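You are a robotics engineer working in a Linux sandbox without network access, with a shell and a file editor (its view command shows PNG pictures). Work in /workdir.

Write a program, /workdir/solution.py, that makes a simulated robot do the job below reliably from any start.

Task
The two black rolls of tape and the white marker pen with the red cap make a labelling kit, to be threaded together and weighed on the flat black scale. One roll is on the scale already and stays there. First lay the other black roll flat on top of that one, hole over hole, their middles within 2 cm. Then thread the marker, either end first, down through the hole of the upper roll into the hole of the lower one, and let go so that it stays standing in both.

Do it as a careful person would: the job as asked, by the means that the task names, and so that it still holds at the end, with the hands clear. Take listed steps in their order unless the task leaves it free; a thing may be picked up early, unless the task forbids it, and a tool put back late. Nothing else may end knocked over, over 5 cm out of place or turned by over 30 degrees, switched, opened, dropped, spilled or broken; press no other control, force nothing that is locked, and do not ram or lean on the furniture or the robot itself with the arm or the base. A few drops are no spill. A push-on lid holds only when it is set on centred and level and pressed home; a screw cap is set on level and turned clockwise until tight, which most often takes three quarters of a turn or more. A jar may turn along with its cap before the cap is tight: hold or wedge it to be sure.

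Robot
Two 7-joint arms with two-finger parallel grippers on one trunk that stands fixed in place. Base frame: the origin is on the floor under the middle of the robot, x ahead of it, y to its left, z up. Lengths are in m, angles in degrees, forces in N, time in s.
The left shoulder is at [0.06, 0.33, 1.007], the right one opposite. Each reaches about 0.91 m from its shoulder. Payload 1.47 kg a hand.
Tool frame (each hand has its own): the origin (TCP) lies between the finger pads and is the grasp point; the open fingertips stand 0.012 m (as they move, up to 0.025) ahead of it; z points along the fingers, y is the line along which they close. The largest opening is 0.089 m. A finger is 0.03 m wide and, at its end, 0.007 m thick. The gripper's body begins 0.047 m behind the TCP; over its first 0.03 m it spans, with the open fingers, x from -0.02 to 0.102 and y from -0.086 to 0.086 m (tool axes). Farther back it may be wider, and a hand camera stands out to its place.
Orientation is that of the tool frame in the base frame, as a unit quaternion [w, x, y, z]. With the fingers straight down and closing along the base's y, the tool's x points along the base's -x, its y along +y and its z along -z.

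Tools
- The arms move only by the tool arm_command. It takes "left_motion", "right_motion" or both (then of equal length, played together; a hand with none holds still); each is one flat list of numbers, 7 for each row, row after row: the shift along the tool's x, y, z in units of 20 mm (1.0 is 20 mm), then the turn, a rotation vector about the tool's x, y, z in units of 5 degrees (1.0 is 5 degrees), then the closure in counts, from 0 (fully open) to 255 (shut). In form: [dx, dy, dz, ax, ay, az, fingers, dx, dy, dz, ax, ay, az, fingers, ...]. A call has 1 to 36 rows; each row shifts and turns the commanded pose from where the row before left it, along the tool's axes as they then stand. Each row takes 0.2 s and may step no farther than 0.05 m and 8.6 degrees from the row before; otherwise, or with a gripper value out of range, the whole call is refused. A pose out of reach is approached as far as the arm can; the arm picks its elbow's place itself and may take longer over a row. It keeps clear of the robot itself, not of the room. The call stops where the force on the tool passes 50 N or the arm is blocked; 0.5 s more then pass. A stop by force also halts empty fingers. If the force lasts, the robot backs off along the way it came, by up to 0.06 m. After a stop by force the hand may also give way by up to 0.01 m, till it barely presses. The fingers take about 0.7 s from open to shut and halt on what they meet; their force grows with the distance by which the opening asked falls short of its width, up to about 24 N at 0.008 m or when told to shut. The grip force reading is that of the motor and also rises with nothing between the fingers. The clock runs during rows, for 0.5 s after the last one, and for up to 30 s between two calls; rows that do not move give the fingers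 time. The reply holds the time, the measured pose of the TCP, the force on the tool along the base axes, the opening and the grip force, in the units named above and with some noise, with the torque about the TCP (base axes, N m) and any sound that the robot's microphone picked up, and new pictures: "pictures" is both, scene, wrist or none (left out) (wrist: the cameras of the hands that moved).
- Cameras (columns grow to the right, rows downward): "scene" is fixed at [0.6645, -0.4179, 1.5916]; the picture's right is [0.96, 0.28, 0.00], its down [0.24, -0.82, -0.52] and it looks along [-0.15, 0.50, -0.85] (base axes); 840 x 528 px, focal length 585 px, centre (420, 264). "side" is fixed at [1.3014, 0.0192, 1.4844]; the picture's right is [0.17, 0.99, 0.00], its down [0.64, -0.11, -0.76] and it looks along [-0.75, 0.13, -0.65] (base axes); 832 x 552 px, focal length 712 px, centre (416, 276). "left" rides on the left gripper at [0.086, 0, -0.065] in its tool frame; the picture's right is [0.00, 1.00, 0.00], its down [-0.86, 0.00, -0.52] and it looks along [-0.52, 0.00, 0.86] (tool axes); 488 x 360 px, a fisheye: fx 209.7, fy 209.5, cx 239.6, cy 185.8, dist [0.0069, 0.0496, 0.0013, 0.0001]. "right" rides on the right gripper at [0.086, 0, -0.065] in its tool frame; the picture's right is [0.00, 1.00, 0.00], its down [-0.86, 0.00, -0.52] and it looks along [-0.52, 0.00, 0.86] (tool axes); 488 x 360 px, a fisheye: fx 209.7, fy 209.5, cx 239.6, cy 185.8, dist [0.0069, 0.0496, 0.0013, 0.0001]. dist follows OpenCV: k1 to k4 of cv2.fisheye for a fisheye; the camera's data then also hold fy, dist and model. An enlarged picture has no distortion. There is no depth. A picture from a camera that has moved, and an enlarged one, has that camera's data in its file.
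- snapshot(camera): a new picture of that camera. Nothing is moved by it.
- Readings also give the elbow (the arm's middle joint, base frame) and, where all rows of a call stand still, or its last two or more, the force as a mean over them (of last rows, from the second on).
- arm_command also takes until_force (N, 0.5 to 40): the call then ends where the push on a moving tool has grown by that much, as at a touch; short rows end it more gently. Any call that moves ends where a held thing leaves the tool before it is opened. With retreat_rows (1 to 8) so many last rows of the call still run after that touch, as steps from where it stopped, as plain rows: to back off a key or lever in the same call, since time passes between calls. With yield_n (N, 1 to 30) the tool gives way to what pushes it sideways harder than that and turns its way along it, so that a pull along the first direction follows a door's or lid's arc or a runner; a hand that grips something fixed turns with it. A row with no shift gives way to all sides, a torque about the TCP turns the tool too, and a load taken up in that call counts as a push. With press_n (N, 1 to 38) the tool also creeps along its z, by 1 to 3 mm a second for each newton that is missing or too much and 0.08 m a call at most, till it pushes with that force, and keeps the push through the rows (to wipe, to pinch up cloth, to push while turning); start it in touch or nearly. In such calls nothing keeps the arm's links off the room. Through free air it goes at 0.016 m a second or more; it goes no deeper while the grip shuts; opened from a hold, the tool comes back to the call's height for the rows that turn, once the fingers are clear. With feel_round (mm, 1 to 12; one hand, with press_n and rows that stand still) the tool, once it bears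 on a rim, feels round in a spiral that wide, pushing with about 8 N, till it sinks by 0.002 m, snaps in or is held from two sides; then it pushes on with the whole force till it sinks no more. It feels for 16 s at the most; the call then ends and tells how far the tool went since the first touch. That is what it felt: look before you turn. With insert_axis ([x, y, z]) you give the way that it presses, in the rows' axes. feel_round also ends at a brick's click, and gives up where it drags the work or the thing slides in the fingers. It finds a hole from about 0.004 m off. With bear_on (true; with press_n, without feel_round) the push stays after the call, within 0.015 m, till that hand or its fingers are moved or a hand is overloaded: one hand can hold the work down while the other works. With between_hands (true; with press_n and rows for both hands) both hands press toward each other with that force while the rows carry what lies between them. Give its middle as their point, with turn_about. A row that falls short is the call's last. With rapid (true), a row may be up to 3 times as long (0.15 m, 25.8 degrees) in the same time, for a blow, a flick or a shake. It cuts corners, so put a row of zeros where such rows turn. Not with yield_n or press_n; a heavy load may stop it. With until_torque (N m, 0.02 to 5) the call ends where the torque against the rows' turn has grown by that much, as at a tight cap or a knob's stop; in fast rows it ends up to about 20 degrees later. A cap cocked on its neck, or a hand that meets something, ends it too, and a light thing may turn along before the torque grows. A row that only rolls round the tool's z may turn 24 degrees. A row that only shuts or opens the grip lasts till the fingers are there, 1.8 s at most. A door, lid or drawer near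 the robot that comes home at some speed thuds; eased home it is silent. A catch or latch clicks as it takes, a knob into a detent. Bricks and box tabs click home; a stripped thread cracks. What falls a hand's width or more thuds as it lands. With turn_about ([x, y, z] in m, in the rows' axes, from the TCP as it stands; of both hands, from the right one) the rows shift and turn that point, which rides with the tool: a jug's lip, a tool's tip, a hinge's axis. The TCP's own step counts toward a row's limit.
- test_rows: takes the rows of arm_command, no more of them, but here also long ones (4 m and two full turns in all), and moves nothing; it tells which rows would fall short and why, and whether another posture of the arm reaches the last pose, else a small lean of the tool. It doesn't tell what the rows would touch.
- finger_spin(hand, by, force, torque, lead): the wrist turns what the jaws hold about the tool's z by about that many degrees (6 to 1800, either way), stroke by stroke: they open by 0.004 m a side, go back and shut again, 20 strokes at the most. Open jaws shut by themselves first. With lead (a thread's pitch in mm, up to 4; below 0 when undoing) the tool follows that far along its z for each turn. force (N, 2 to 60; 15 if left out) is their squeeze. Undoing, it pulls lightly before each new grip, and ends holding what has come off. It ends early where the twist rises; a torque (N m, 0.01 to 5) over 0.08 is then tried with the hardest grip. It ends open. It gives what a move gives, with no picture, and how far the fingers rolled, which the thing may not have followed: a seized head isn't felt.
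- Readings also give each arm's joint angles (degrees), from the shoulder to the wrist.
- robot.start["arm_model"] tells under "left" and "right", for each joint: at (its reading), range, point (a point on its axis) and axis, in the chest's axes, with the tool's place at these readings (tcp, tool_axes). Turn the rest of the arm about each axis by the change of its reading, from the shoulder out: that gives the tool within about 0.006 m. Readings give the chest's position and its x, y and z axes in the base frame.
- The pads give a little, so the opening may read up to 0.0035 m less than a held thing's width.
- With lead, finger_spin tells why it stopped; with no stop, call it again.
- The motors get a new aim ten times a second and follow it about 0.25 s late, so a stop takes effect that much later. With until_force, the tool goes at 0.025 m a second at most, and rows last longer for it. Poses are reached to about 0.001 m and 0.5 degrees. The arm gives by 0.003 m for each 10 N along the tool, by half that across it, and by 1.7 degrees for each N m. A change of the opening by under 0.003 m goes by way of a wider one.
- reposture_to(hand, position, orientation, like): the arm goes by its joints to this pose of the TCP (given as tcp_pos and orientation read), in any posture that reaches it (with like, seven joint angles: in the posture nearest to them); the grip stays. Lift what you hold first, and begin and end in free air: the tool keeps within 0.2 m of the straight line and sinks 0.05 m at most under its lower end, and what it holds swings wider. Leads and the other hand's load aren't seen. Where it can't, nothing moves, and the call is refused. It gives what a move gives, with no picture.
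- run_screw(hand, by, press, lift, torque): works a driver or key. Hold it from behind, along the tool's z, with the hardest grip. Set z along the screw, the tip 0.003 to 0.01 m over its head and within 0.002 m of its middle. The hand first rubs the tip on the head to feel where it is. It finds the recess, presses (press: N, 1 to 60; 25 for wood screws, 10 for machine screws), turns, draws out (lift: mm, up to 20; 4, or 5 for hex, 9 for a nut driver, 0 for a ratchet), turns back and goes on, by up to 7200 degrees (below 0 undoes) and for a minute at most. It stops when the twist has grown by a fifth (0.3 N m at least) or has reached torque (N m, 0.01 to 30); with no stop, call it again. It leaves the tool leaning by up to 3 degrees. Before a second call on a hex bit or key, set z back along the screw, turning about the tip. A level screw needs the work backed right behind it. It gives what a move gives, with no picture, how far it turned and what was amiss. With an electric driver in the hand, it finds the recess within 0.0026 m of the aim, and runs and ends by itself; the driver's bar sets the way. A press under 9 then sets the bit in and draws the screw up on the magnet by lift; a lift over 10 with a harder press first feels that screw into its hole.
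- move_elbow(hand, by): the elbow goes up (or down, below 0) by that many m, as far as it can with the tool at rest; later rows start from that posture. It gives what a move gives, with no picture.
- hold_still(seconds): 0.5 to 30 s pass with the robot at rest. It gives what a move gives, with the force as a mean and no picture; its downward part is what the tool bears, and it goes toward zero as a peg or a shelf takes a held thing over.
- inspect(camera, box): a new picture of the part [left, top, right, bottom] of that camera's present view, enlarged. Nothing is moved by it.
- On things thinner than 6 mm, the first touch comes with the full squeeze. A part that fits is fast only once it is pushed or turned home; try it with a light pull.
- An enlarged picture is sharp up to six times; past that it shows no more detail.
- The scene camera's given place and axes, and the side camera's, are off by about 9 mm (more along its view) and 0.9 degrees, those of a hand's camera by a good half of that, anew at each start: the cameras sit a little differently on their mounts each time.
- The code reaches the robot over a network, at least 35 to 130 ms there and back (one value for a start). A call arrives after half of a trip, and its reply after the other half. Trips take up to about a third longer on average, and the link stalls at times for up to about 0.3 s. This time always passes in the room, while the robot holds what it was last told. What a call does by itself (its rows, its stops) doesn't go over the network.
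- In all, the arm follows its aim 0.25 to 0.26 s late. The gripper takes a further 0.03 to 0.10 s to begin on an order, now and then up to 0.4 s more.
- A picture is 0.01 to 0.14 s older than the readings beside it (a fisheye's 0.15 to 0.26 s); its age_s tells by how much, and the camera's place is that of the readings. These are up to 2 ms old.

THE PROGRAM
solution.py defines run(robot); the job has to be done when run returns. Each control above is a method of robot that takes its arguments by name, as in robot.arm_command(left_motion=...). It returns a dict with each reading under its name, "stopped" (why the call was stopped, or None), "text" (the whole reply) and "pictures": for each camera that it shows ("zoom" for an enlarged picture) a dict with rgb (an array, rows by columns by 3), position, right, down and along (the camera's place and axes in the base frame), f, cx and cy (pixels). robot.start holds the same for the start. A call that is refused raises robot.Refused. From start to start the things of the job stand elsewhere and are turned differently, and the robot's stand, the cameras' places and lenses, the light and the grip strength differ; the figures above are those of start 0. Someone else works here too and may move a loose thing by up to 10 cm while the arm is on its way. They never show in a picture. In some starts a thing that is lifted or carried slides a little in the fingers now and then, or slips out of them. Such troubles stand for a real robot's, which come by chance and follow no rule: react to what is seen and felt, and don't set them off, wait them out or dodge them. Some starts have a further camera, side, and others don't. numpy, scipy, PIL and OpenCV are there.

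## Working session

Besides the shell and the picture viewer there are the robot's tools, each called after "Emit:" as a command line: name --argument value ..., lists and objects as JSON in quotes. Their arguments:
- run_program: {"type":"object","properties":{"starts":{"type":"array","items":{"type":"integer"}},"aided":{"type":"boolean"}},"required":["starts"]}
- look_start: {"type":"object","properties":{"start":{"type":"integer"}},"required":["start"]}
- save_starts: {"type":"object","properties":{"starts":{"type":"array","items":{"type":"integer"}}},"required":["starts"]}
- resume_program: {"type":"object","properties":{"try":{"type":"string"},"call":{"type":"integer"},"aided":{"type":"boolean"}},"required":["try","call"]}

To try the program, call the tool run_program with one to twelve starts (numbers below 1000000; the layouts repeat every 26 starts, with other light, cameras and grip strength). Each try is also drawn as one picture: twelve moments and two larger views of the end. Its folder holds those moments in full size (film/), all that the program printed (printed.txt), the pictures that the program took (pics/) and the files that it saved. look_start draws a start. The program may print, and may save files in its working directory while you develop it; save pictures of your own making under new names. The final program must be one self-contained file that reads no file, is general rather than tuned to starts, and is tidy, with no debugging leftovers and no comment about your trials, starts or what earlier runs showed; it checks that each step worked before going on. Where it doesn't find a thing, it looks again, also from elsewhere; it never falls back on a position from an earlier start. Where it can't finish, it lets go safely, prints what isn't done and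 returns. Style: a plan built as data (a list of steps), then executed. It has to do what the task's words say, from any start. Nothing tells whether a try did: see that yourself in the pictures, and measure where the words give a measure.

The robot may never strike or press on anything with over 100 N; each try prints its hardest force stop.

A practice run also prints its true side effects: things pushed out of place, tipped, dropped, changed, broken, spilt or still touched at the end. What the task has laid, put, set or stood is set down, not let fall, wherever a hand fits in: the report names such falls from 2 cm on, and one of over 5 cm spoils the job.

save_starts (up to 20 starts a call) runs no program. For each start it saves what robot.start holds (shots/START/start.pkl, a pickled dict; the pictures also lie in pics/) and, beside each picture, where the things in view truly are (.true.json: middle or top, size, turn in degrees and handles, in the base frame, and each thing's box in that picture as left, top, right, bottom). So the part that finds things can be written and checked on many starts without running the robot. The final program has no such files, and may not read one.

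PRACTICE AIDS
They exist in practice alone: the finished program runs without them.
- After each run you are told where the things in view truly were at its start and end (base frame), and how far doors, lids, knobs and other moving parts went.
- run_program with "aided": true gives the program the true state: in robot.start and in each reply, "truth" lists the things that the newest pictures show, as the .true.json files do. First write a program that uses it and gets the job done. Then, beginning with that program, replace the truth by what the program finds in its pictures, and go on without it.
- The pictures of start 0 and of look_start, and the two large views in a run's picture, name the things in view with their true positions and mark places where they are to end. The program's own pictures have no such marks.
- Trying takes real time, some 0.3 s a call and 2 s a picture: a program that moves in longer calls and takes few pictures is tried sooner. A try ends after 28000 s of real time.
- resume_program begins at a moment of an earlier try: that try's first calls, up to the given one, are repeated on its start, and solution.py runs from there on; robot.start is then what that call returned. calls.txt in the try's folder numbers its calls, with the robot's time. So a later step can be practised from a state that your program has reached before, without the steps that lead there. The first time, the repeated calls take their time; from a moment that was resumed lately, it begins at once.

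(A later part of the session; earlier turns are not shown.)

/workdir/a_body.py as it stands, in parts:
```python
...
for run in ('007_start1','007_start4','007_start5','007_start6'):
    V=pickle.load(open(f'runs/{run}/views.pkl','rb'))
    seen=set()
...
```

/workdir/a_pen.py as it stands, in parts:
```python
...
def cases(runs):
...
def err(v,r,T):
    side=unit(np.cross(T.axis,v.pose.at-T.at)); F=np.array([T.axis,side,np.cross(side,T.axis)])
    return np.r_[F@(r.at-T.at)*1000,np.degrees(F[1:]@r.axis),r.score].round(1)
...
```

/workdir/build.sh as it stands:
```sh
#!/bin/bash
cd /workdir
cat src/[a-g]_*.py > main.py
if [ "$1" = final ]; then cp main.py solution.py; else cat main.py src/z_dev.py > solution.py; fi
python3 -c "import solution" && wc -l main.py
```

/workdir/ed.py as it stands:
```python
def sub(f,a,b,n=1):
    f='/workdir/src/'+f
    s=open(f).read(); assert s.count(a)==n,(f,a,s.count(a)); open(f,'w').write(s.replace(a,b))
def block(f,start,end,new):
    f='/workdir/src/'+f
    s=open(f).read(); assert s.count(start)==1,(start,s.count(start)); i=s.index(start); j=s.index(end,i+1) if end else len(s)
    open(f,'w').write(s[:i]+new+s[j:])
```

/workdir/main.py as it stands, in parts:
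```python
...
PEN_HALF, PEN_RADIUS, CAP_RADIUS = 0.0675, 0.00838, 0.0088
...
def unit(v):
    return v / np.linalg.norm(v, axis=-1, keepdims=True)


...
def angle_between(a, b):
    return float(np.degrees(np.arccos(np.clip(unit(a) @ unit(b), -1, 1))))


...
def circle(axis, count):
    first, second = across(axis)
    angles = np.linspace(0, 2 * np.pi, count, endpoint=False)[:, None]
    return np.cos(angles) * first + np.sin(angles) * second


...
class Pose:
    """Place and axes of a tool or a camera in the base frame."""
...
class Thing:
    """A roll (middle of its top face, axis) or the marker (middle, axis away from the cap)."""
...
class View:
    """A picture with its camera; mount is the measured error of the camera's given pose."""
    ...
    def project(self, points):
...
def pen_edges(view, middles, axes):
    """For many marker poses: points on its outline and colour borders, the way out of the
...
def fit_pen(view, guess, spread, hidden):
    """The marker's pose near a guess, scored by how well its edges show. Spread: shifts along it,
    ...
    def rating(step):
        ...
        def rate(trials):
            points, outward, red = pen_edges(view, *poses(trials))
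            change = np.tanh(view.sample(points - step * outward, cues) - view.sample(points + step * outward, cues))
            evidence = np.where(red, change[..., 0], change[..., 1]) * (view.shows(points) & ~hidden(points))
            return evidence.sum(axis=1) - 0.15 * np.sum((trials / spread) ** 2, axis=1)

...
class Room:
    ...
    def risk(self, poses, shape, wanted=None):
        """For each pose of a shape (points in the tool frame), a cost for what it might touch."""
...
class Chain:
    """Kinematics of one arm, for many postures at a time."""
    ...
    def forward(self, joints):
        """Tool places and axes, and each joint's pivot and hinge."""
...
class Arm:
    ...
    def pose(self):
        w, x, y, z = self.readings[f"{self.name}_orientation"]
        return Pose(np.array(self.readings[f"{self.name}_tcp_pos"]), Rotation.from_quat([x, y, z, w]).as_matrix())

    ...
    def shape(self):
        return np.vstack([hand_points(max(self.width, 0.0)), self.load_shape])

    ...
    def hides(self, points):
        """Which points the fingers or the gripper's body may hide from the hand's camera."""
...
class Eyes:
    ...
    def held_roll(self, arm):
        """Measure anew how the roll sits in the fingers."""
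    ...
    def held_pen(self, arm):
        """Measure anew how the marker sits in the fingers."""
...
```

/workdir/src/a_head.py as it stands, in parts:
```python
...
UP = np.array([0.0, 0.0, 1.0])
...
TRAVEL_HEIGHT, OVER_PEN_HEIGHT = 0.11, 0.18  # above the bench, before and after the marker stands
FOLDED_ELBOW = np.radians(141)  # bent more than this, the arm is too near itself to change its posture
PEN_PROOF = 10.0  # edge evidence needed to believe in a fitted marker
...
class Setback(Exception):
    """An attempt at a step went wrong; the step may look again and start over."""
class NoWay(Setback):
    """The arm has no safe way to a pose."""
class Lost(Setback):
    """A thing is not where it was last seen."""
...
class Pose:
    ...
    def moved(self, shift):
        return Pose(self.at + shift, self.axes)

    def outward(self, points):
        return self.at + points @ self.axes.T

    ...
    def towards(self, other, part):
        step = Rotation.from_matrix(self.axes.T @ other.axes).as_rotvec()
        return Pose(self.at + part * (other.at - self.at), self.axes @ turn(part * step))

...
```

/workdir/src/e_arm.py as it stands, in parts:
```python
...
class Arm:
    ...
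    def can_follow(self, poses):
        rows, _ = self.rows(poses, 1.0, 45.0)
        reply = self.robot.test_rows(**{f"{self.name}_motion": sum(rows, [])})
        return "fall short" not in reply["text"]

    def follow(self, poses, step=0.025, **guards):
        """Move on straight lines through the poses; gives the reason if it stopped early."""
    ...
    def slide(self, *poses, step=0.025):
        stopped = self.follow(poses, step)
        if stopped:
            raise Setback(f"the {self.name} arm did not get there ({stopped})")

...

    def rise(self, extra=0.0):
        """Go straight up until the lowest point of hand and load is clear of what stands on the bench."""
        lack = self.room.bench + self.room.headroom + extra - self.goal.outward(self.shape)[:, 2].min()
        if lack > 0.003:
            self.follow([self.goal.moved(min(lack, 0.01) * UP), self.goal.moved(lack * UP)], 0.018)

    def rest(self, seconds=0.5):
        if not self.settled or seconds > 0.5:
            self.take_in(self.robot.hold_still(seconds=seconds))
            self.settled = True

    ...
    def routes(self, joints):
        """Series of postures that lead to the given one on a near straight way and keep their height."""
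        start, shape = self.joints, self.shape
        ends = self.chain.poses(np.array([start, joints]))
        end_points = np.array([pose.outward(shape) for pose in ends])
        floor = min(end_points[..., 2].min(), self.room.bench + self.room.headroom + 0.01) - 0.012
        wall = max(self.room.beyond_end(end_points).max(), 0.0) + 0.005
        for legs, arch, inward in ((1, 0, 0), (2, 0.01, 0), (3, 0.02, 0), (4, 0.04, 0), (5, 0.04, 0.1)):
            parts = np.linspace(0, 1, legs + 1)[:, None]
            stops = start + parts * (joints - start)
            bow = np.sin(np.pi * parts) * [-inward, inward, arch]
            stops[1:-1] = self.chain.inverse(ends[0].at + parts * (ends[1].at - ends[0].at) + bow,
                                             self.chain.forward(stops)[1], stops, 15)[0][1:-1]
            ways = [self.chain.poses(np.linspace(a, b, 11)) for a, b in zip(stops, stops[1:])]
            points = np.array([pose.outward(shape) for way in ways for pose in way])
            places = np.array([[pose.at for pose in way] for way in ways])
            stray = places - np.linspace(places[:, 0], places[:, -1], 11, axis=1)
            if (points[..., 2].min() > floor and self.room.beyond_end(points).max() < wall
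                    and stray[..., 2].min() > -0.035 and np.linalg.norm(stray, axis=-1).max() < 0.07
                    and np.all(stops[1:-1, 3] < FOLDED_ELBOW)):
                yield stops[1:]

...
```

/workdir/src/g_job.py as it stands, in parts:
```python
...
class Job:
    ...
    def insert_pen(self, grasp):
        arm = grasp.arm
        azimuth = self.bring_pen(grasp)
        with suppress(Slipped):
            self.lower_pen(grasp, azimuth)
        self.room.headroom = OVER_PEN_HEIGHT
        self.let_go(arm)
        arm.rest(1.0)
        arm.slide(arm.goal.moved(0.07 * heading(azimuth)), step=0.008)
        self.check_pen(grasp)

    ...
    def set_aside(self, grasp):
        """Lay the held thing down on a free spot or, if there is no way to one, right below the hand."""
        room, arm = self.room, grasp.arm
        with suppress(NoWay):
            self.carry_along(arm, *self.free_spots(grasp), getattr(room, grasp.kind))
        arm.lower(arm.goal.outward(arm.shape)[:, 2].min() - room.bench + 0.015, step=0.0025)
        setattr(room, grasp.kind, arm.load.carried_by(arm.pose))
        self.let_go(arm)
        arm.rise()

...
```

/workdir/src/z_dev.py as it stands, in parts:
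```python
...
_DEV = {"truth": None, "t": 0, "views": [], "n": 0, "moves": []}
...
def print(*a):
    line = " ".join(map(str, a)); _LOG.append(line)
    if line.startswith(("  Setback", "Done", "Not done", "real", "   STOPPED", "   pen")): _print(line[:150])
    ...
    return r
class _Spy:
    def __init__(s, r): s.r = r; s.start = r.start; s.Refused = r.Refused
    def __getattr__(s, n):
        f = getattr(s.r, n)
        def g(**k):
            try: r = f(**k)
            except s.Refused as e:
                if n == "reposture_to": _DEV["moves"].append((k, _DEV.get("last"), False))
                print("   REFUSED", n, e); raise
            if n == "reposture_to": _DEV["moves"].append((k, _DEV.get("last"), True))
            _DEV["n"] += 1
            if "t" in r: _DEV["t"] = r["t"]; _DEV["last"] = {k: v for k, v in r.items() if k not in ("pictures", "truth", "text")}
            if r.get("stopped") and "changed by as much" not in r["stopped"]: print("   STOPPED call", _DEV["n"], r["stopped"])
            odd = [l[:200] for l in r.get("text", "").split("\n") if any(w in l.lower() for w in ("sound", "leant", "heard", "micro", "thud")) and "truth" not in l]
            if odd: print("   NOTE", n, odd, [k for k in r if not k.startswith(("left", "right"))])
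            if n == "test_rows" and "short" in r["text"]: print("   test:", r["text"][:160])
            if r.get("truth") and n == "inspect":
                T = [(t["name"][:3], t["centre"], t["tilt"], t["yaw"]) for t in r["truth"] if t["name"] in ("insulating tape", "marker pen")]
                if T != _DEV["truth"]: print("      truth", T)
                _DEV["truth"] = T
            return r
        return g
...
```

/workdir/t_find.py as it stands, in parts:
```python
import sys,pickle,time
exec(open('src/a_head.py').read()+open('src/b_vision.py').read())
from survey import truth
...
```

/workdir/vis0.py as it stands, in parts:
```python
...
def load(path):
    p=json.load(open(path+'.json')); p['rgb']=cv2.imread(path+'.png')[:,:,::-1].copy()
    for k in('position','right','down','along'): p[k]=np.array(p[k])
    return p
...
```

View /workdir/tmp/m.png

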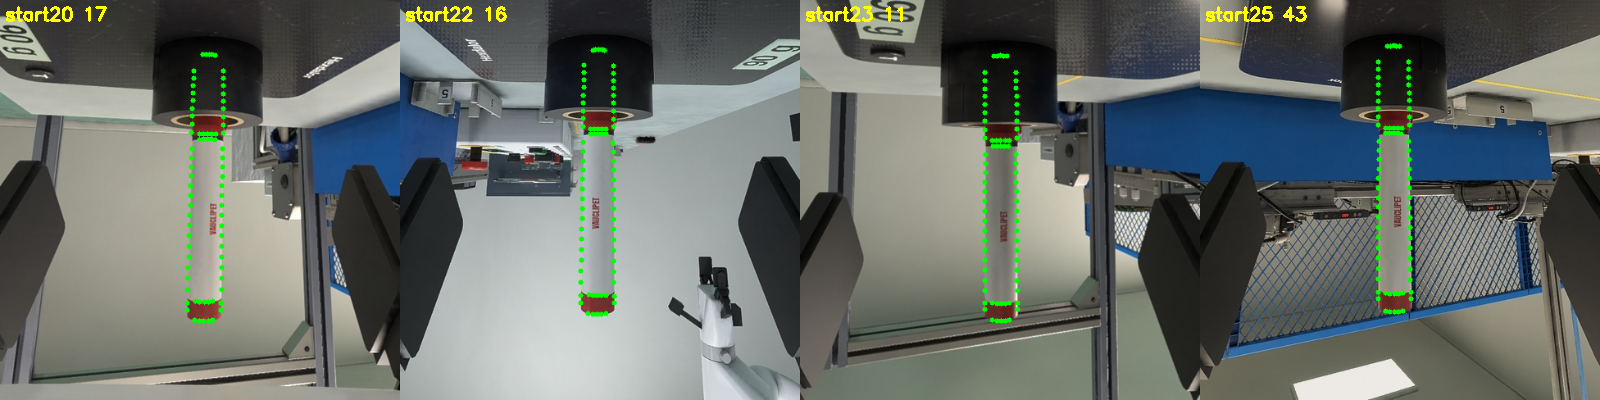

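```bash
cd /workdir && python3 - <<'E'
from ed import *
block('e_arm.py','    def rise(self, extra=0.0):','    def rest(','''    def rise(self, extra=0.0):
        """Go straight up until the lowest point of hand and load is clear of what stands on the bench."""
        for _ in range(3):
            lack = self.room.bench + self.room.headroom + extra - self.goal.outward(self.shape)[:, 2].min()
            if lack < 0.003 or not self.follow([self.goal.moved(part * UP) for part in (min(lack, 0.01), lack)], 0.018):
                return

''')
sub('e_arm.py','''        """Series of postures that lead to the given one on a near straight way and keep their height."""''',
'''        """Series of postures that lead to the given one on a near straight way, keep their height
        and, unless only a wide detour will do, keep a load over the bench."""''')
sub('e_arm.py','''        for legs, arch, inward in (''','''        edge = min(ends[0].at[0], ends[1].at[0], self.room.front + EDGE_MARGIN) - 0.025 if self.load else -np.inf
        for legs, arch, detour in (''')
sub('e_arm.py','[-inward, inward, arch]','[-detour, detour, arch]')
sub('e_arm.py','''                    and np.all(stops[1:-1, 3] < FOLDED_ELBOW)):''','''                    and np.all(stops[1:-1, 3] < FOLDED_ELBOW) and (detour or places[..., 0].min() > edge)):''')
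sub('a_head.py','FOLDED_ELBOW =','''EDGE_MARGIN = 0.14  # a load is carried this far inside the bench's front edge where possible
FOLDED_ELBOW =''')
sub('g_job.py','''        arm = grasp.arm
        arm.rise(0.02)
''','''        room, arm = self.room, grasp.arm
        inside = arm.goal.moved([np.clip(room.front + EDGE_MARGIN - arm.goal.at[0], 0.0, 0.12), 0.0, 0.02])
        way = [arm.goal.towards(inside, part) for part in np.linspace(0.2, 1, 5)]
        if room.risk(way, arm.shape, room.pen).max() < 1.5 and arm.can_follow([inside]):
            arm.slide(inside, step=0.018)
        arm.rise(0.02)
''')
sub('z_dev.py','class _Spy:','''FAULTS = dict()
def _fault(owner, name, key, how):
    f = getattr(owner, name)
    def g(*a, **k):
        _DEV[key] = _DEV.get(key, 0) + 1
        if _DEV[key] in FAULTS.get(key, ()):
            print("  Setback INJECTED", key, _DEV[key])
            if isinstance(how, Exception): raise how
            return how
        return f(*a, **k)
    setattr(owner, name, g)
_fault(Eyes, "calibrate", "cal", Lost("fault"))
_fault(Eyes, "base_near", "base", None)
_fault(Eyes, "standing_pen", "stand", None)
_fault(Eyes, "held_pen", "hpen", Setback("fault"))
_fault(Eyes, "held_roll", "hroll", Setback("fault"))
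_fault(Job, "free_spots", "spots", NoWay("fault"))
_fault(Job, "rolls_stacked", "stacked", False)
class _Spy:''')
E
grep -c "held_pen()" runs/0{08,09,10}*/log.txt | awk -F: '$2>2'; grep -c "held_roll()" runs/0{08,09,10}*/log.txt | awk -F: '$2>3'
sed -i 's/^FAULTS = .*/FAULTS = dict(cal=(1,), base=(1,), stand=(1,), hpen=(2,))/' src/z_dev.py; ./build.sh
```

```text
runs/008_start10/log.txt:3
runs/008_start7/log.txt:3
runs/008_start9/log.txt:3
runs/009_start14/log.txt:3
runs/009_start16/log.txt:3
runs/010_start19/log.txt:3
runs/010_start21/log.txt:3
runs/009_start11/log.txt:4
runs/010_start17/log.txt:4
1598 main.py
```

Emit:
run_program --starts '[28,34,46,49]' --aided true

```text
start 28: the program ran to its end; ended at 71 s after 20 calls; force stops 0; side effects: none; picture: runs/011_start28/film.png
truly, at the start (base frame, m): insulating tape middle [0.685, 0.181, 0.729], turned 121.0 degrees; insulating tape middle [0.668, -0.345, 0.747], turned -90.0 degrees; marker pen middle [0.517, -0.122, 0.729], turned 115.0 degrees; kitchen scale tare button middle [0.564, -0.4, 0.739], slid to -0.0 (shut 0.0, open 0.002); kitchen scale middle [0.65, -0.345, 0.729], turned -90.0 degrees
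truly, at the end (base frame, m): insulating tape middle [0.685, 0.181, 0.729], turned 121.0 degrees; insulating tape middle [0.668, -0.345, 0.747], turned -90.0 degrees; marker pen middle [0.517, -0.122, 0.729], turned 115.0 degrees; kitchen scale tare button middle [0.564, -0.4, 0.739], slid to -0.0 (shut 0.0, open 0.002); kitchen scale middle [0.65, -0.345, 0.729], turned -90.0 degrees; paint brush middle [0.535, 0.78, 0.728], turned -86.0 degrees
truly, parts that move: kitchen scale tare button slides from 0 (shut) to 2 (open) mm: -0 at the start, -0 to -0 on the way, -0 at the end; right near clamp jaw slides from 0 (shut) to 60 (open) mm: 0.3 at the start, 0.3 to 0.3 on the way, 0.3 at the end
  Setback INJECTED cal 1
  Setback: fault
  Setback: the right camera cannot get a view
  Setback: the right camera cannot get a view
  Setback: the right camera cannot get a view
  Setback: the right camera cannot get a view
  Setback: the right camera cannot get a view
  Setback: the right camera cannot get a view
  Setback: the right camera cannot get a view
  Setback: the right camera cannot get a view
  Setback: the right camera cannot get a view
  Setback: the right camera cannot get a view
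  Setback: the right camera cannot get a view
  Setback: the right camera cannot get a view
Not done: lay the loose roll on it, hole over hole; thread the marker through both rolls
real 198 s, cpu 100 s, calls 20

start 34: the program ran to its end; ended at 767 s after 554 calls; force stops 0; side effects: none; picture: runs/011_start34/film.png
truly, at the start (base frame, m): insulating tape middle [0.642, 0.308, 0.729], turned -38.0 degrees; insulating tape middle [0.668, -0.117, 0.747], turned -90.0 degrees; marker pen middle [0.533, 0.103, 0.729], turned -134.0 degrees; kitchen scale tare button middle [0.564, -0.172, 0.739], slid to -0.0 (shut 0.0, open 0.002); kitchen scale middle [0.65, -0.117, 0.729], turned -90.0 degrees; number five board carrier middle [0.815, 0.083, 0.733], turned 0.0 degrees
truly, at the end (base frame, m): insulating tape middle [0.722, -0.137, 0.766], turned -46.0 degrees; insulating tape middle [0.723, -0.138, 0.747], turned -89.0 degrees; marker pen middle [0.724, -0.136, 0.805], turned -79.0 degrees; kitchen scale tare button middle [0.564, -0.172, 0.739], slid to -0.0 (shut 0.0, open 0.002); paint brush middle [0.535, 0.78, 0.728], turned -86.0 degrees
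truly, parts that move: kitchen scale tare button slides from 0 (shut) to 2 (open) mm: -0 at the start, -0 to -0 on the way, -0 at the end; black stop button slides from 0 (shut) to 5 (open) mm: -0 at the start, -0 to -0 on the way, -0 at the end; right near clamp jaw slides from 0 (shut) to 60 (open) mm: 0.3 at the start, 0.3 to 0.3 on the way, 0.3 at the end; green start button slides from 0 (shut) to 5 (open) mm: -0 at the start, -0 to -0 on the way, -0 at the end; red emergency stop slides from 0 (shut) to 8 (open) mm: 0 at the start, 0 to 0 on the way, 0 at the end; station selector turns from 0 (shut) to 120 (open) degrees: 60 at the start, 60 to 60 on the way, 60 at the end; speed dial turns from 0 (shut) to 120 (open) degrees: 60 at the start, 60 to 60 on the way, 60 at the end; direction switch turns from 0 (shut) to 90 (open) degrees: 90 at the start, 90 to 90 on the way, 90 at the end
  Setback INJECTED cal 1
  Setback: fault
  Setback: a roll is not where it was
  Setback INJECTED base 1
  Setback: the roll on the scale is not where it was
  Setback INJECTED hpen 2
  Setback: fault
  Setback INJECTED stand 1
   pen T([0.7214, -0.1382, 0.7387] ax[1.0, 0.0, 0.0] s0.00) lean 90
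  Setback: the pen is nowhere to be seen
  Setback: the pen is nowhere to be seen
  Setback: the pen is nowhere to be seen
  Setback: the pen is nowhere to be seen
  Setback: the pen is nowhere to be seen
  Setback: the pen is nowhere to be seen
  Setback: the pen is nowhere to be seen
  Setback: the pen is nowhere to be seen
  Setback: the pen is nowhere to be seen
  Setback: the pen is nowhere to be seen
Not done: thread the marker through both rolls
real 1286 s, cpu 174 s, calls 553

start 46: the program ran to its end; ended at 290 s after 171 calls; force stops 0; side effects: none; picture: runs/011_start46/film.png
truly, at the start (base frame, m): insulating tape middle [0.586, 0.223, 0.729], turned -78.0 degrees; insulating tape middle [0.618, -0.305, 0.747], turned -90.0 degrees; marker pen middle [0.499, 0.039, 0.729], turned 136.0 degrees; kitchen scale tare button middle [0.514, -0.36, 0.739], slid to -0.0 (shut 0.0, open 0.002); kitchen scale middle [0.6, -0.305, 0.729], turned -90.0 degrees; black stop button middle [0.75, 0.18, 0.779], slid to -0.0 (shut 0.0, open 0.005); green start button middle [0.75, 0.24, 0.779], slid to -0.0 (shut 0.0, open 0.005); station selector middle [0.75, 0.305, 0.784], turned to 60.0 degrees (shut 0.0, open 120.0); number five board carrier middle [0.765, -0.105, 0.733], turned 0.0 degrees
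truly, at the end (base frame, m): insulating tape middle [0.617, -0.306, 0.766], turned -81.0 degrees; insulating tape middle [0.618, -0.305, 0.747], turned -90.0 degrees; marker pen middle [0.619, -0.304, 0.805], turned -82.0 degrees; kitchen scale tare button middle [0.514, -0.36, 0.739], slid to -0.0 (shut 0.0, open 0.002); paint brush middle [0.485, 0.73, 0.728], turned -86.0 degrees; kitchen scale middle [0.6, -0.305, 0.729], turned -90.0 degrees
truly, parts that move: kitchen scale tare button slides from 0 (shut) to 2 (open) mm: -0 at the start, -0 to -0 on the way, -0 at the end; black stop button slides from 0 (shut) to 5 (open) mm: -0 at the start, -0 to -0 on the way, -0 at the end; green start button slides from 0 (shut) to 5 (open) mm: -0 at the start, -0 to -0 on the way, -0 at the end; station selector turns from 0 (shut) to 120 (open) degrees: 60 at the start, 60 to 60 on the way, 60 at the end; right near clamp jaw slides from 0 (shut) to 60 (open) mm: 0.3 at the start, 0.3 to 0.3 on the way, 0.3 at the end; speed dial turns from 0 (shut) to 120 (open) degrees: 60 at the start, 60 to 60 on the way, 60 at the end; red emergency stop slides from 0 (shut) to 8 (open) mm: 0 at the start, 0 to 0 on the way, 0 at the end; direction switch turns from 0 (shut) to 90 (open) degrees: 90 at the start, 90 to 90 on the way, 90 at the end
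  Setback INJECTED cal 1
  Setback: fault
  Setback: the roll has been moved
  Setback INJECTED base 1
  Setback: the roll on the scale is not where it was
  Setback INJECTED hpen 2
  Setback: fault
  Setback INJECTED stand 1
   pen T([0.6171, -0.3033, 0.8066] ax[-0.005, 0.016, 1.0] s17.82) lean 1
Done: the marker stands in both rolls on the scale.
real 553 s, cpu 75 s, calls 171

start 49: the program ran to its end; ended at 76 s after 24 calls; force stops 0; side effects: none; picture: runs/011_start49/film.png
truly, at the start (base frame, m): insulating tape middle [0.589, 0.207, 0.729], turned -53.0 degrees; insulating tape middle [0.668, -0.215, 0.747], turned -90.0 degrees; marker pen middle [0.56, 0.072, 0.729], turned 140.0 degrees; kitchen scale tare button middle [0.564, -0.27, 0.739], slid to -0.0 (shut 0.0, open 0.002); kitchen scale middle [0.65, -0.215, 0.729], turned -90.0 degrees; black stop button middle [0.8, 0.23, 0.779], slid to -0.0 (shut 0.0, open 0.005); green start button middle [0.8, 0.29, 0.779], slid to -0.0 (shut 0.0, open 0.005); station selector middle [0.8, 0.355, 0.784], turned to 60.0 degrees (shut 0.0, open 120.0); speed dial middle [0.8, 0.425, 0.784], turned to 60.0 degrees (shut 0.0, open 120.0); red emergency stop middle [0.895, 0.235, 0.799], slid to 0.0 (shut 0.0, open 0.008); number five board carrier middle [0.815, -0.015, 0.733], turned 0.0 degrees; direction switch middle [0.8, 0.495, 0.784], turned to 90.0 degrees (shut 0.0, open 90.0)
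truly, at the end (base frame, m): insulating tape middle [0.589, 0.207, 0.729], turned -53.0 degrees; insulating tape middle [0.668, -0.215, 0.747], turned -90.0 degrees; marker pen middle [0.56, 0.072, 0.729], turned 140.0 degrees; kitchen scale tare button middle [0.564, -0.27, 0.739], slid to -0.0 (shut 0.0, open 0.002); paint brush middle [0.535, 0.78, 0.728], turned -86.0 degrees; kitchen scale middle [0.65, -0.215, 0.729], turned -90.0 degrees
truly, parts that move: kitchen scale tare button slides from 0 (shut) to 2 (open) mm: -0 at the start, -0 to -0 on the way, -0 at the end; black stop button slides from 0 (shut) to 5 (open) mm: -0 at the start, -0 to -0 on the way, -0 at the end; green start button slides from 0 (shut) to 5 (open) mm: -0 at the start, -0 to -0 on the way, -0 at the end; station selector turns from 0 (shut) to 120 (open) degrees: 60 at the start, 60 to 60 on the way, 60 at the end; speed dial turns from 0 (shut) to 120 (open) degrees: 60 at the start, 60 to 60 on the way, 60 at the end; red emergency stop slides from 0 (shut) to 8 (open) mm: 0 at the start, 0 to 0 on the way, 0 at the end; direction switch turns from 0 (shut) to 90 (open) degrees: 90 at the start, 90 to 90 on the way, 90 at the end; right near clamp jaw slides from 0 (shut) to 60 (open) mm: 0.3 at the start, 0.3 to 0.3 on the way, 0.3 at the end
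  Setback INJECTED cal 1
  Setback: fault
  Setback: the right camera cannot get a view
  Setback: the right camera cannot get a view
  Setback: the right camera cannot get a view
  Setback: the right camera cannot get a view
  Setback: the right camera cannot get a view
  Setback: the right camera cannot get a view
  Setback: the right camera cannot get a view
  Setback: the right camera cannot get a view
  Setback: the right camera cannot get a view
  Setback: the right camera cannot get a view
  Setback: the right camera cannot get a view
  Setback: the right camera cannot get a view
Not done: lay the loose roll on it, hole over hole; thread the marker through both rolls
real 224 s, cpu 117 s, calls 24
```

```bash
cd /workdir && for r in 011_start28 011_start49; do grep -v truth runs/$r/log.txt | head -24 | cut -c1-170; done; grep -n "standing_pen\|aim_pen" -A1 runs/011_start34/log.txt | cut -c1-170 | head -20
```

```text
Step: find the two rolls and the marker
Step: measure the roll on the scale
   [  5.9] travel([P([0.36, 0.53, 1.037] az0 tilt0)]) -> None left q[-32, -23, -1, 128, 0, 75, -33] w0.0888 z1.0368
  Setback INJECTED cal 1
  Setback: fault
Step: find the two rolls and the marker
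   [ 10.4] travel([P([0.36, -0.33, 1.037] az0 tilt0)]) -> None right q[62, -53, -41, 135, -31, 90, 34] w0.0889 z1.0370
Step: measure the roll on the scale
   [ 14.4] travel([P([0.609, -0.355, 0.93] az-3 tilt20)]) -> None right q[101, -41, -93, 119, -58, 50, 39] w0.0889 z0.9301
   [ 18.5] travel([P([0.635, -0.306, 0.84] az-52 tilt20)]) -> None right q[138, -38, -122, 108, -64, 57, 100] w0.0889 z0.8397
   [ 23.7] travel([P([0.61, -0.411, 0.858] az48 tilt5)]) -> None right q[110, -54, -103, 104, -54, 67, -24] w0.0889 z0.8581
   [ 29.2] travel([P([0.661, -0.342, 0.823] az-27 tilt45)]) -> None right q[133, -37, -127, 120, -111, 42, 112] w0.0889 z0.8231
   [ 30.4] solve_mount() -> [[-0.0067, 0.0013, -0.0011, -0.0063, -0.0015, -0.0004],[0.6682, -0.3453, 0.7572],0.0003]
   [ 30.4] calibrate() -> [0.6682, -0.3453, 0.7572]
Step: lay the loose roll on it, hole over hole
   [ 30.4] best_grasp() -> G(right az20 t47 o0.076 h0.0020 e0 relay=False)
   [ 36.9] travel RAISED NoWay('the right arm found no way')
   [ 36.9] travel RAISED NoWay('the right arm found no way')
   [ 36.9] travel RAISED NoWay('the right arm found no way')
   [ 36.9] travel RAISED NoWay('the right arm found no way')
   [ 36.9] study RAISED Setback('the right camera cannot get a view')
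  Setback: the right camera cannot get a view
Step: lay the loose roll on it, hole over hole
   [ 36.9] best_grasp() -> G(right az20 t47 o0.076 h0.0020 e0 relay=False)
Step: find the two rolls and the marker
Step: measure the roll on the scale
   [  5.4] travel([P([0.36, 0.53, 1.037] az0 tilt0)]) -> None left q[88, 36, -135, 127, 25, 81, -58] w0.0888 z1.0374
  Setback INJECTED cal 1
  Setback: fault
Step: find the two rolls and the marker
   [  9.6] travel([P([0.36, -0.33, 1.037] az0 tilt0)]) -> None right q[62, -53, -41, 135, -32, 90, 34] w0.0886 z1.0372
Step: measure the roll on the scale
   [ 13.2] travel([P([0.568, -0.255, 0.93] az8 tilt20)]) -> None right q[102, -37, -86, 127, -56, 47, 38] w0.0886 z0.9292
   [ 17.2] travel([P([0.644, -0.26, 0.84] az61 tilt20)]) -> None right q[121, -64, -103, 106, -58, 54, -26] w0.0886 z0.8396
   [ 24.8] travel([P([0.641, -0.156, 0.84] az-64 tilt20)]) -> None right q[166, -46, -129, 91, -59, 71, 118] w0.0886 z0.8401
   [ 32.1] travel([P([0.662, -0.226, 0.823] az35 tilt45)]) -> None right q[148, -42, -151, 109, -100, -14, 54] w0.0886 z0.8228
   [ 33.2] solve_mount() -> [[0.0027, 0.0038, 0.006, -0.0013, 0.0086, 0.0073],[0.6679, -0.2148, 0.7574],0.0002]
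   [ 33.2] calibrate() -> [0.6679, -0.2148, 0.7574]
Step: lay the loose roll on it, hole over hole
   [ 33.2] best_grasp() -> G(right az25 t28 o0.076 h0.0020 e0 relay=False)
   [ 38.2] travel RAISED NoWay('the right arm found no way')
   [ 38.2] travel RAISED NoWay('the right arm found no way')
   [ 38.2] travel RAISED NoWay('the right arm found no way')
   [ 38.2] travel RAISED NoWay('the right arm found no way')
   [ 38.2] study RAISED Setback('the right camera cannot get a view')
  Setback: the right camera cannot get a view
Step: lay the loose roll on it, hole over hole
   [ 38.2] best_grasp() -> G(right az25 t28 o0.076 h0.0020 e0 relay=False)
96:   [233.7] aim_pen RAISED Setback('fault')
97-  Setback: fault
--
119:   [291.7] aim_pen() -> None
120-   [298.0] lower() -> True left q[2, 72, 49, 64, -14, 29, 127] w0.0169 z0.8223
--
123:   [308.2] standing_pen() -> None
124-   pen T([0.7214, -0.1382, 0.7387] ax[1.0, 0.0, 0.0] s0.00) lean 90
```

```bash
cd /workdir && python3 - <<'E'
import pickle,numpy as np
exec(open('main.py').read())
np.set_printoptions(suppress=True,precision=3,linewidth=150)
st=pickle.load(open('shots/2/start.pkl','rb'))
for h in ('right','left'):
    print(np.array(st['arm_model'][h]['range']).T)
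c=Chain(st,'right')
for q in ([0,0,0,105,0,60,0],[90,0,-90,105,0,60,0],[0,0,0,90,0,90,0],[0,0,0,120,0,60,0],[0,0,0,105,0,0,0],[0,0,0,105,90,60,0]):
    at,ax,p,h=c.forward(np.radians([q])); print(q,at[0],ax[0][:,2],'elbow',p[0,3],'wrist',p[0,4],p[0,5],p[0,6])
for s in range(33):
    st=pickle.load(open(f'shots/{s}/start.pkl','rb')); print(s,np.round(st['right_joint angles']).astype(int),np.round(st['right_tcp_pos'],2),np.round(st['left_joint angles']).astype(int),np.round(st['left_tcp_pos'],2)) if s%3==0 or s>25 else 0
E
cat t_plan.py | head -50; grep -h REFUSED runs/0{08,09,10,11}*/log.txt | cut -c1-220 | sort | uniq -c
```

```text
[[-175. -116. -175.   -3. -175.  -95. -175.]
 [ 175.  118.  175.  181.  175.  178.  175.]]
[[-175. -116. -175.   -3. -175.  -95. -175.]
 [ 175.  118.  175.  181.  175.  178.  175.]]
[0, 0, 0, 105, 0, 60, 0] [ 0.601 -0.33   1.068] [ 0.259 -0.    -0.966] elbow [ 0.112 -0.33   1.3  ] wrist [ 0.463 -0.33   1.286] [ 0.463 -0.33   1.286] [ 0.562 -0.33   1.212]
[90, 0, -90, 105, 0, 60, 0] [ 0.601 -0.33   1.068] [ 0.259 -0.    -0.966] elbow [ 0.112 -0.33   1.3  ] wrist [ 0.463 -0.33   1.286] [ 0.463 -0.33   1.286] [ 0.562 -0.33   1.212]
[0, 0, 0, 90, 0, 90, 0] [ 0.531 -0.33   1.131] [-0.  0. -1.] elbow [ 0.112 -0.33   1.3  ] wrist [ 0.455 -0.33   1.378] [ 0.455 -0.33   1.378] [ 0.531 -0.33   1.281]
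[0, 0, 0, 120, 0, 60, 0] [ 0.524 -0.33   0.949] [-0.  0. -1.] elbow [ 0.112 -0.33   1.3  ] wrist [ 0.448 -0.33   1.196] [ 0.448 -0.33   1.196] [ 0.524 -0.33   1.099]
[0, 0, 0, 105, 0, 0, 0] [ 0.721 -0.33   1.296] [ 0.966 -0.    -0.259] elbow [ 0.112 -0.33   1.3  ] wrist [ 0.463 -0.33   1.286] [ 0.463 -0.33   1.286] [ 0.577 -0.33   1.335]
[0, 0, 0, 105, 90, 60, 0] [ 0.646 -0.155  1.237] [ 0.483  0.866 -0.129] elbow [ 0.112 -0.33   1.3  ] wrist [ 0.463 -0.33   1.286] [ 0.463 -0.33   1.286] [ 0.574 -0.284  1.257]
0 [  78  -37  -46  126  -26   83 -138] [ 0.4  -0.22  1.04] [-38   8  -4 104   1  68 138] [0.45 0.67 0.98]
3 [  60  -37  -44  124  -25   86 -155] [ 0.42 -0.33  1.06] [-17   9 -16 105   2  67 146] [0.5  0.6  0.98]
6 [  55  -51  -28  151  -22   77 -139] [ 0.31 -0.25  0.98] [-61 -18  28 117   8  79 144] [0.41 0.52 1.06]
9 [  83  -28  -49  120  -22   80 -139] [ 0.42 -0.18  1.05] [  58  -10  -28  112   -5   77 -148] [0.44 0.13 1.05]
12 [  79  -34  -45  119  -23   86 -139] [ 0.41 -0.21  1.07] [   4    7   24  106   -3   68 -151] [0.51 0.1  0.99]
15 [  47   -9  -18  117   -3   72 -150] [ 0.44 -0.13  1.02] [  74  -23  -57  117  -20   77 -156] [0.48 0.28 1.03]
18 [  86  -22  -51  114  -17   81 -140] [ 0.44 -0.16  1.06] [-54 -16   8 118   2  77 133] [0.34 0.61 1.06]
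21 [  77  -38  -43  122  -25   88 -139] [ 0.4  -0.23  1.07] [  40  -15  -14  117   -4   77 -153] [0.43 0.17 1.06]
24 [  26   -4    4  116    0   68 -150] [ 0.45 -0.1   1.  ] [  66  -25  -48  120  -19   78 -156] [0.46 0.28 1.04]
26 [  79  -35  -47  125  -25   81 -138] [ 0.41 -0.22  1.04] [  64  -23  -35  116  -13   83 -147] [0.42 0.19 1.08]
27 [  78  -35  -45  122  -24   86 -139] [ 0.41 -0.22  1.07] [-37   8  -3 100   0  72 140] [0.45 0.66 1.01]
28 [  64  -38  -46  128  -26   81 -151] [ 0.42 -0.31  1.03] [  40   -8    1  107    0   81 -139] [0.39 0.04 1.08]
29 [  78  -37  -47  127  -26   81 -138] [ 0.41 -0.22  1.03] [  17    1   10  114    0   65 -154] [0.49 0.12 0.98]
30 [  73  -43  -41  125  -27   90 -140] [ 0.38 -0.26  1.07] [-12   8 -23  99   3  73 144] [0.49 0.61 1.02]
31 [  46  -15   -7  116   -2   79 -141] [ 0.38 -0.09  1.07] [  51  -34  -28  125  -15   86 -152] [0.38 0.26 1.08]
32 [  66  -48  -41  125  -29   94 -146] [ 0.38 -0.32  1.08] [  0   9 -32 102   5  71 148] [0.51 0.58 1.  ]
import sys,pickle,time
from solution import *
import solution as S
class R: 
    Refused=RuntimeError
for s in map(int,sys.argv[1:]):
    r=R(); r.start=pickle.load(open(f'shots/{s}/start.pkl','rb')); t=time.time()
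    j=Job(r); j.find_things(); print(s,S._fmt(j.room.base),S._fmt(j.room.roll),S._fmt(j.room.pen),j.room.front,j.room.right_end,len(j.room.sights),time.time()-t)
    j.choose_roll_grasp(None); print(time.time()-t)
    j.choose_pen_grasp(None); print(time.time()-t)
    118    REFUSED reposture_to it found no way there; nothing moved
```

```bash
cd /workdir && grep -c REFUSED runs/0{08,09,10,11}*/log.txt | grep -v ":0"; cat a_moves.py | head -40
```

```text
runs/008_start10/log.txt:13
runs/008_start7/log.txt:102
runs/009_start15/log.txt:1
runs/010_start18/log.txt:1
runs/011_start34/log.txt:1
import pickle,glob,sys,numpy as np
from main import *
np.set_printoptions(linewidth=220,suppress=True)
def moves(pat):
  for run in sorted(glob.glob(pat)):
    model,M=pickle.load(open(run+'/moves.pkl','rb'))
    for k,L,ok in M:
        if L is None: continue
        h=k['hand']; C=Chain(dict(L,arm_model=model),h)
        a=np.radians(L[h+'_joint angles']); b=np.radians(k['like'])
        J=np.linspace(a,b,21); P=C.poses(J); at=np.array([p.at for p in P])
        piv=C.forward(J)[2]
        yield run[5:],h,ok,a,b,at,P,piv,L
if __name__=='__main__':
  n=0;okrows=[]
  for run,h,ok,a,b,at,P,piv,L in moves(sys.argv[1]):
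    sag=at[:,2].min()-min(at[0,2],at[-1,2]); stray=np.linalg.norm(at-np.linspace(at[0],at[-1],21),axis=1).max()
    row=[sag,stray,np.degrees(np.abs(b-a)).max(),P[0].gap(P[-1])[1]]
    if ok: okrows.append(row)
    else:
        n+=1
        if n%int(sys.argv[2])==0: print(run,h,'w%.3f'%L[h+'_grip_width'],np.degrees(a).round().astype(int),np.degrees(b).round().astype(int),at[0].round(2),at[-1].round(2),np.round(row,3))
  print(n,'refused',len(okrows),'ok; ok ranges',np.min(okrows,0).round(3),np.max(okrows,0).round(3))
```

```bash
cd /workdir && cat > v_stand.py <<'E'
import sys,pickle,glob
exec(open('main.py').read())
tiles=[]
for run in sys.argv[1:]:
    V=[e for e in pickle.load(open(f'runs/{run}/views.pkl','rb')) if e[0]=='pen' and list(e[5])==[0.002, 0.005, 0.005, 0.1, 0.1]]
    pic=V[0][1]; es=[e for e in V if e[1] is pic]
    e=max(es,key=lambda e:e[6][2])
    v=View(pic); v.pose=Pose(e[2],e[3])
    im=v.rgb.astype(np.uint8).copy()
    pts=pen_edges(v,e[6][0][None],e[6][1][None])[0][0]
    for p in v.project(pts): cv2.circle(im,tuple(int(x) for x in p),3,(0,255,0),-1)
    im=cv2.resize(im,(int(im.shape[1]*400/im.shape[0]),400))
    cv2.putText(im,'%s %.0f'%(run[-7:],e[6][2]),(5,20),0,0.6,(255,255,0),2)
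    print(run,np.round([x[6][2] for x in es],0), v.pose.at)
    tiles.append(im)
cv2.imwrite('tmp/m.png',np.hstack(tiles)[...,::-1])
E
python3 v_stand.py 011_start34 011_start46
```

```text
011_start34 [ 4.  5. -3. -2.  4.  3.  1. -1.  3.] [0.6644968  0.04658034 0.91276368]
011_start46 [18.  2.  5.  3. -2. 13. 13.  4.  6.] [ 0.57610906 -0.11166101  0.91929386]
```

View /workdir/tmp/m.png

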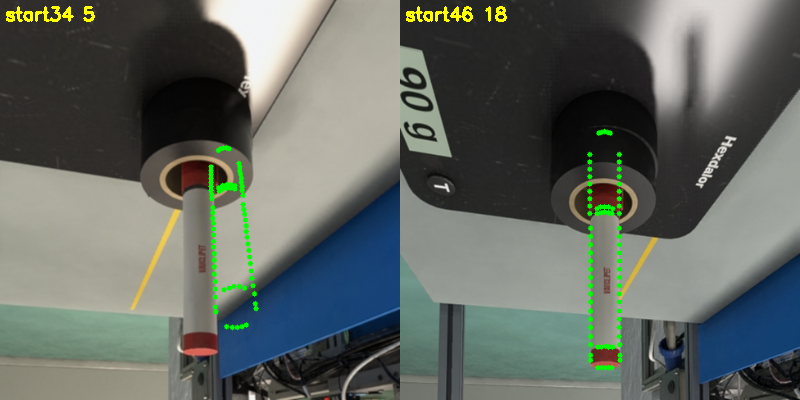

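```bash
cd /workdir && cat a_pen.py; cat > a_pen3.py <<'E'
import sys,pickle,glob
from multiprocessing import Pool
src=open('main.py').read()
W=float(sys.argv[1])
src=src.replace('change[..., 0], change[..., 1])','change[..., 0], np.maximum(change[..., 1], -%f * change[..., 1]))'%W)
exec(src)
class A(Arm):
    def __init__(s,L,cam):
        s.readings=L; s.name=min(('left','right'),key=lambda h:np.linalg.norm(np.array(L[h+'_tcp_pos'])-cam)); s.mount=np.zeros(6); s.camera_axes=np.eye(3)
def job(run):
    out=[]; seen=[]
    try: V=pickle.load(open(run+'/views.pkl','rb'))
    except Exception: return out
    for e in V:
        if e[0]!='pen' or any(e[1] is p for p in seen): continue
        seen.append(e[1])
        v=View(e[1]); v.pose=Pose(e[2],e[3]); a=A(e[7],e[2]); g=Thing(*e[4]); sp=list(e[5])
        kind={0.004:'study',0.002:'stand'}.get(sp[0],'second' if sp[1]==0.002 else 'held')
        if kind=='study' and len(seen)>5: continue
        fl=g.at[2]-PEN_HALF
        hid=(lambda p:a.hides(p)|(p[...,2]<fl+0.042)) if kind=='stand' else a.hides
        r=fit_pen(v,g,sp,hid)
        side=unit(np.cross(g.axis,v.pose.at-g.at))
        d=[fit_pen(v,Thing(g.at+k*side,unit(g.axis+t*side)),sp,hid).score for k in (-0.045,0.045) for t in ((0,) if kind!='stand' else (0,0.2*np.sign(k)))]
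        out.append((kind,run[5:],r.score,e[6][2],max(d),np.linalg.norm(r.at-e[6][0])*1e3,angle_between(r.axis,e[6][1])))
    return out
with Pool(8) as p: R=sum(p.map(job,sorted(glob.glob('runs/0[01][89]_*')+glob.glob('runs/01[01]_*'))),[])
for k in ('study','second','held','stand'):
    X=np.array([r[2:] for r in R if r[0]==k])
    print(k,len(X),'new',np.sort(X[:,0])[:7].round(),'old',np.sort(X[:,1])[:7].round(),'decoy',np.sort(X[:,2])[-7:].round(),'moved',np.sort(X[:,3])[-3:].round(1),np.sort(X[:,4])[-3:].round(1))
E
nproc; for w in 0.7; do time python3 a_pen3.py $w; done
```

```text
import pickle,glob,sys,numpy as np,cv2,types,time
import main
from main import *
from vpen import mkview,draw_pen
np.set_printoptions(linewidth=200,suppress=True)
def cases(runs):
    for run in runs:
        V=pickle.load(open(run+'/views.pkl','rb')); first={}
        for e in V:
            if e[0]=='pen' and len(e)>9: first.setdefault(e[8],e)
        for e in first.values():
            L=e[7]; hand=min(('left','right'),key=lambda h:np.linalg.norm(np.array(L[h+'_tcp_pos'])-e[2]))
            w,x,y,z=L[hand+'_orientation']; P=Pose(np.array(L[hand+'_tcp_pos']),Rotation.from_quat([x,y,z,w]).as_matrix())
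            T=[t for t in (e[9] or []) if t[0]=='mar']
            if not T: continue
            _,c,tilt,yaw=T[0]
            g=Thing(*e[4])
            if tilt>45: ax=-(heading(yaw)*np.sin(np.radians(abs(tilt-90)))+np.sign(-g.axis[2])*UP*np.cos(np.radians(tilt-90)))
            else: ax=-heading(yaw)
            arm=types.SimpleNamespace(pose=P,width=L[hand+'_grip_width'],camera_axes=np.eye(3),mount=np.r_[P.inward(e[2])-CAMERA_AT,0,0,0])
            yield run[5:],e[8],mkview(e[1],e[2],e[3]),Thing(np.array(c),ax),g,(lambda p,arm=arm:Arm.hides(arm,p)),arm
def err(v,r,T):
    side=unit(np.cross(T.axis,v.pose.at-T.at)); F=np.array([T.axis,side,np.cross(side,T.axis)])
    return np.r_[F@(r.at-T.at)*1000,np.degrees(F[1:]@r.axis),r.score].round(1)
if __name__=='__main__':
  for run,t,v,T,g,hid,arm in cases(sorted(glob.glob(sys.argv[1]))):
    if arm.width>0.05: continue
    t0=time.time(); r=fit_pen(v,g,[0.012,0.001,0.008,0.015,0.25],hid)
    print(run,int(t),'w%.3f'%arm.width,'up' if abs(T.axis[2])>.5 else '  ',err(v,r,T),'%.1fs'%(time.time()-t0))
2
study 32 new [46. 46. 46. 46. 47. 47. 48.] old [46. 46. 46. 46. 47. 47. 48.] decoy [2. 2. 2. 2. 3. 3. 4.] moved [0.1 0.1 0.1] [0.1 0.1 0.1]
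second 31 new [ 0. 45. 45. 47. 47. 47. 47.] old [ 0. 45. 45. 47. 47. 47. 47.] decoy [1. 2. 2. 2. 2. 3. 3.] moved [0. 0. 0.] [0. 0. 0.]
held 55 new [28. 29. 31. 32. 32. 33. 33.] old [21. 23. 23. 24. 26. 27. 27.] decoy [ 7.  7.  7.  8.  8. 10. 12.] moved [3.2 5.8 8.9] [ 5.   7.4 10.9]
stand 23 new [22. 22. 23. 23. 23. 24. 25.] old [ 4. 11. 16. 17. 18. 19. 22.] decoy [10. 11. 11. 11. 14. 14. 15.] moved [0.2 0.3 6.1] [0.3 0.3 1.5]
real	3m22.570s
user	5m34.699s
sys	0m56.283s
```

```bash
cd /workdir && cat > a_pen4.py <<'E'
from a_pen import *
from multiprocessing import Pool
src=open('main.py').read()
def mk(W):
    ns={'__name__':'main'}; exec(src.replace('change[..., 0], change[..., 1])','change[..., 0], np.maximum(change[..., 1], -%f * change[..., 1]))'%W if W else 'change[..., 0], change[..., 1])'),ns); return ns['fit_pen']
F=[mk(0),mk(0.7)]
def job(run):
    out=[]
    for run,t,v,T,g,hid,arm in cases([run]):
        if arm.width>0.03: continue
        E=[err(v,max((f(v,g,sp,hid) for sp in ([0.003, 0.001, 0.003, 0.015, 0.06], [0.012, 0.001, 0.008, 0.015, 0.25])),key=lambda p:p.score),T) for f in F]
        out.append((run,int(t),'up' if abs(T.axis[2])>.5 else '  ',E,err(v,g,T)))
    return out
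with Pool(2) as p: R=sum(p.map(job,sorted(glob.glob('runs/0[01][89]_*')+glob.glob('runs/01[01]_*'))),[])
for r in R:
    if np.abs(np.array(r[3])[:,:5]).max()>3 or np.abs(r[4][:5]).max()>4: print(*r[:3],r[3][0],r[3][1],'guess',r[4][:5])
print(len(R),np.sqrt(np.mean(np.square([r[3] for r in R]),axis=0)).round(1))
E
time python3 a_pen4.py
```

```text
008_start9 177 up [ 0.5  2.1  0.5  0.1  0.8 41.3] [ 0.5  2.1  0.5  0.1  0.8 45.1] guess [ 1.4  1.6  4.   0.3 -5.1]
009_start12 138    [-1.7  2.1  0.8  0.2 -5.6 32.5] [-1.7  2.1  0.8  0.2 -5.6 32.9] guess [-0.9  0.6  3.6  0.2 -0.1]
009_start13 180 up [-0.2  1.6 -3.4 -0.   8.4 34.9] [-0.2  1.6 -3.4 -0.   8.3 37.9] guess [ 0.2 -0.  -1.7 -0.1 -0.1]
009_start14 116 up [ 0.5  1.8 -0.2 -0.1  0.1 30.2] [ 0.5  1.8 -0.2 -0.1  0.1 35.3] guess [ 0.8  1.7  2.9 -0.  -4.2]
009_start15 134    [ 0.4  2.2 -4.8 -0.2  5.5 33.5] [ 0.4  2.2 -4.8 -0.2  5.5 34.3] guess [ 1.   1.1 -0.8  0.4 -0. ]
009_start15 143 up [ 0.9  0.6 -4.9  0.3  5.7 37.3] [ 0.9  0.6 -4.9  0.2  5.8 42.8] guess [ 0.3  0.7 -2.   0.2  0.8]
009_start16 142    [ 2.1  1.4  0.1 -0.3  0.4 23.9] [ 0.1  1.6 -0.2 -0.3  5.8 34. ] guess [ 0.2  0.1  2.5 -0.4 -0. ]
010_start21 101    [ 0.5  1.7 -4.  -0.1  3.7 32.7] [-0.4  1.1  2.1  0.3 -1.7 32.8] guess [ 0.5  1.2 -0.7  0.4  0. ]
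010_start21 108 up [-1.4  1.9  0.8  0.5 -1.3 23.1] [-1.4  1.9  1.1  0.5 -1.6 31.7] guess [-0.1  2.  -4.5 -0.4  3.7]
010_start22 145    [-0.3  2.   0.3 -0.1 10.3 41.7] [-0.3  2.   0.3 -0.1 10.3 41.8] guess [-0.4  0.3  5.3 -0.3 -0. ]
010_start24 129    [-0.1  1.4 -0.6 -0.1  9.8 32. ] [-0.1  1.4 -0.6 -0.1  9.8 39.3] guess [ 0.1  2.3  4.6 -0.   0. ]
56 [[ 0.8  1.6  1.5  0.3  2.7 35.3]
 [ 0.7  1.6  1.4  0.2  2.8 39. ]]
real	1m32.587s
user	2m18.407s
sys	0m26.250s
```

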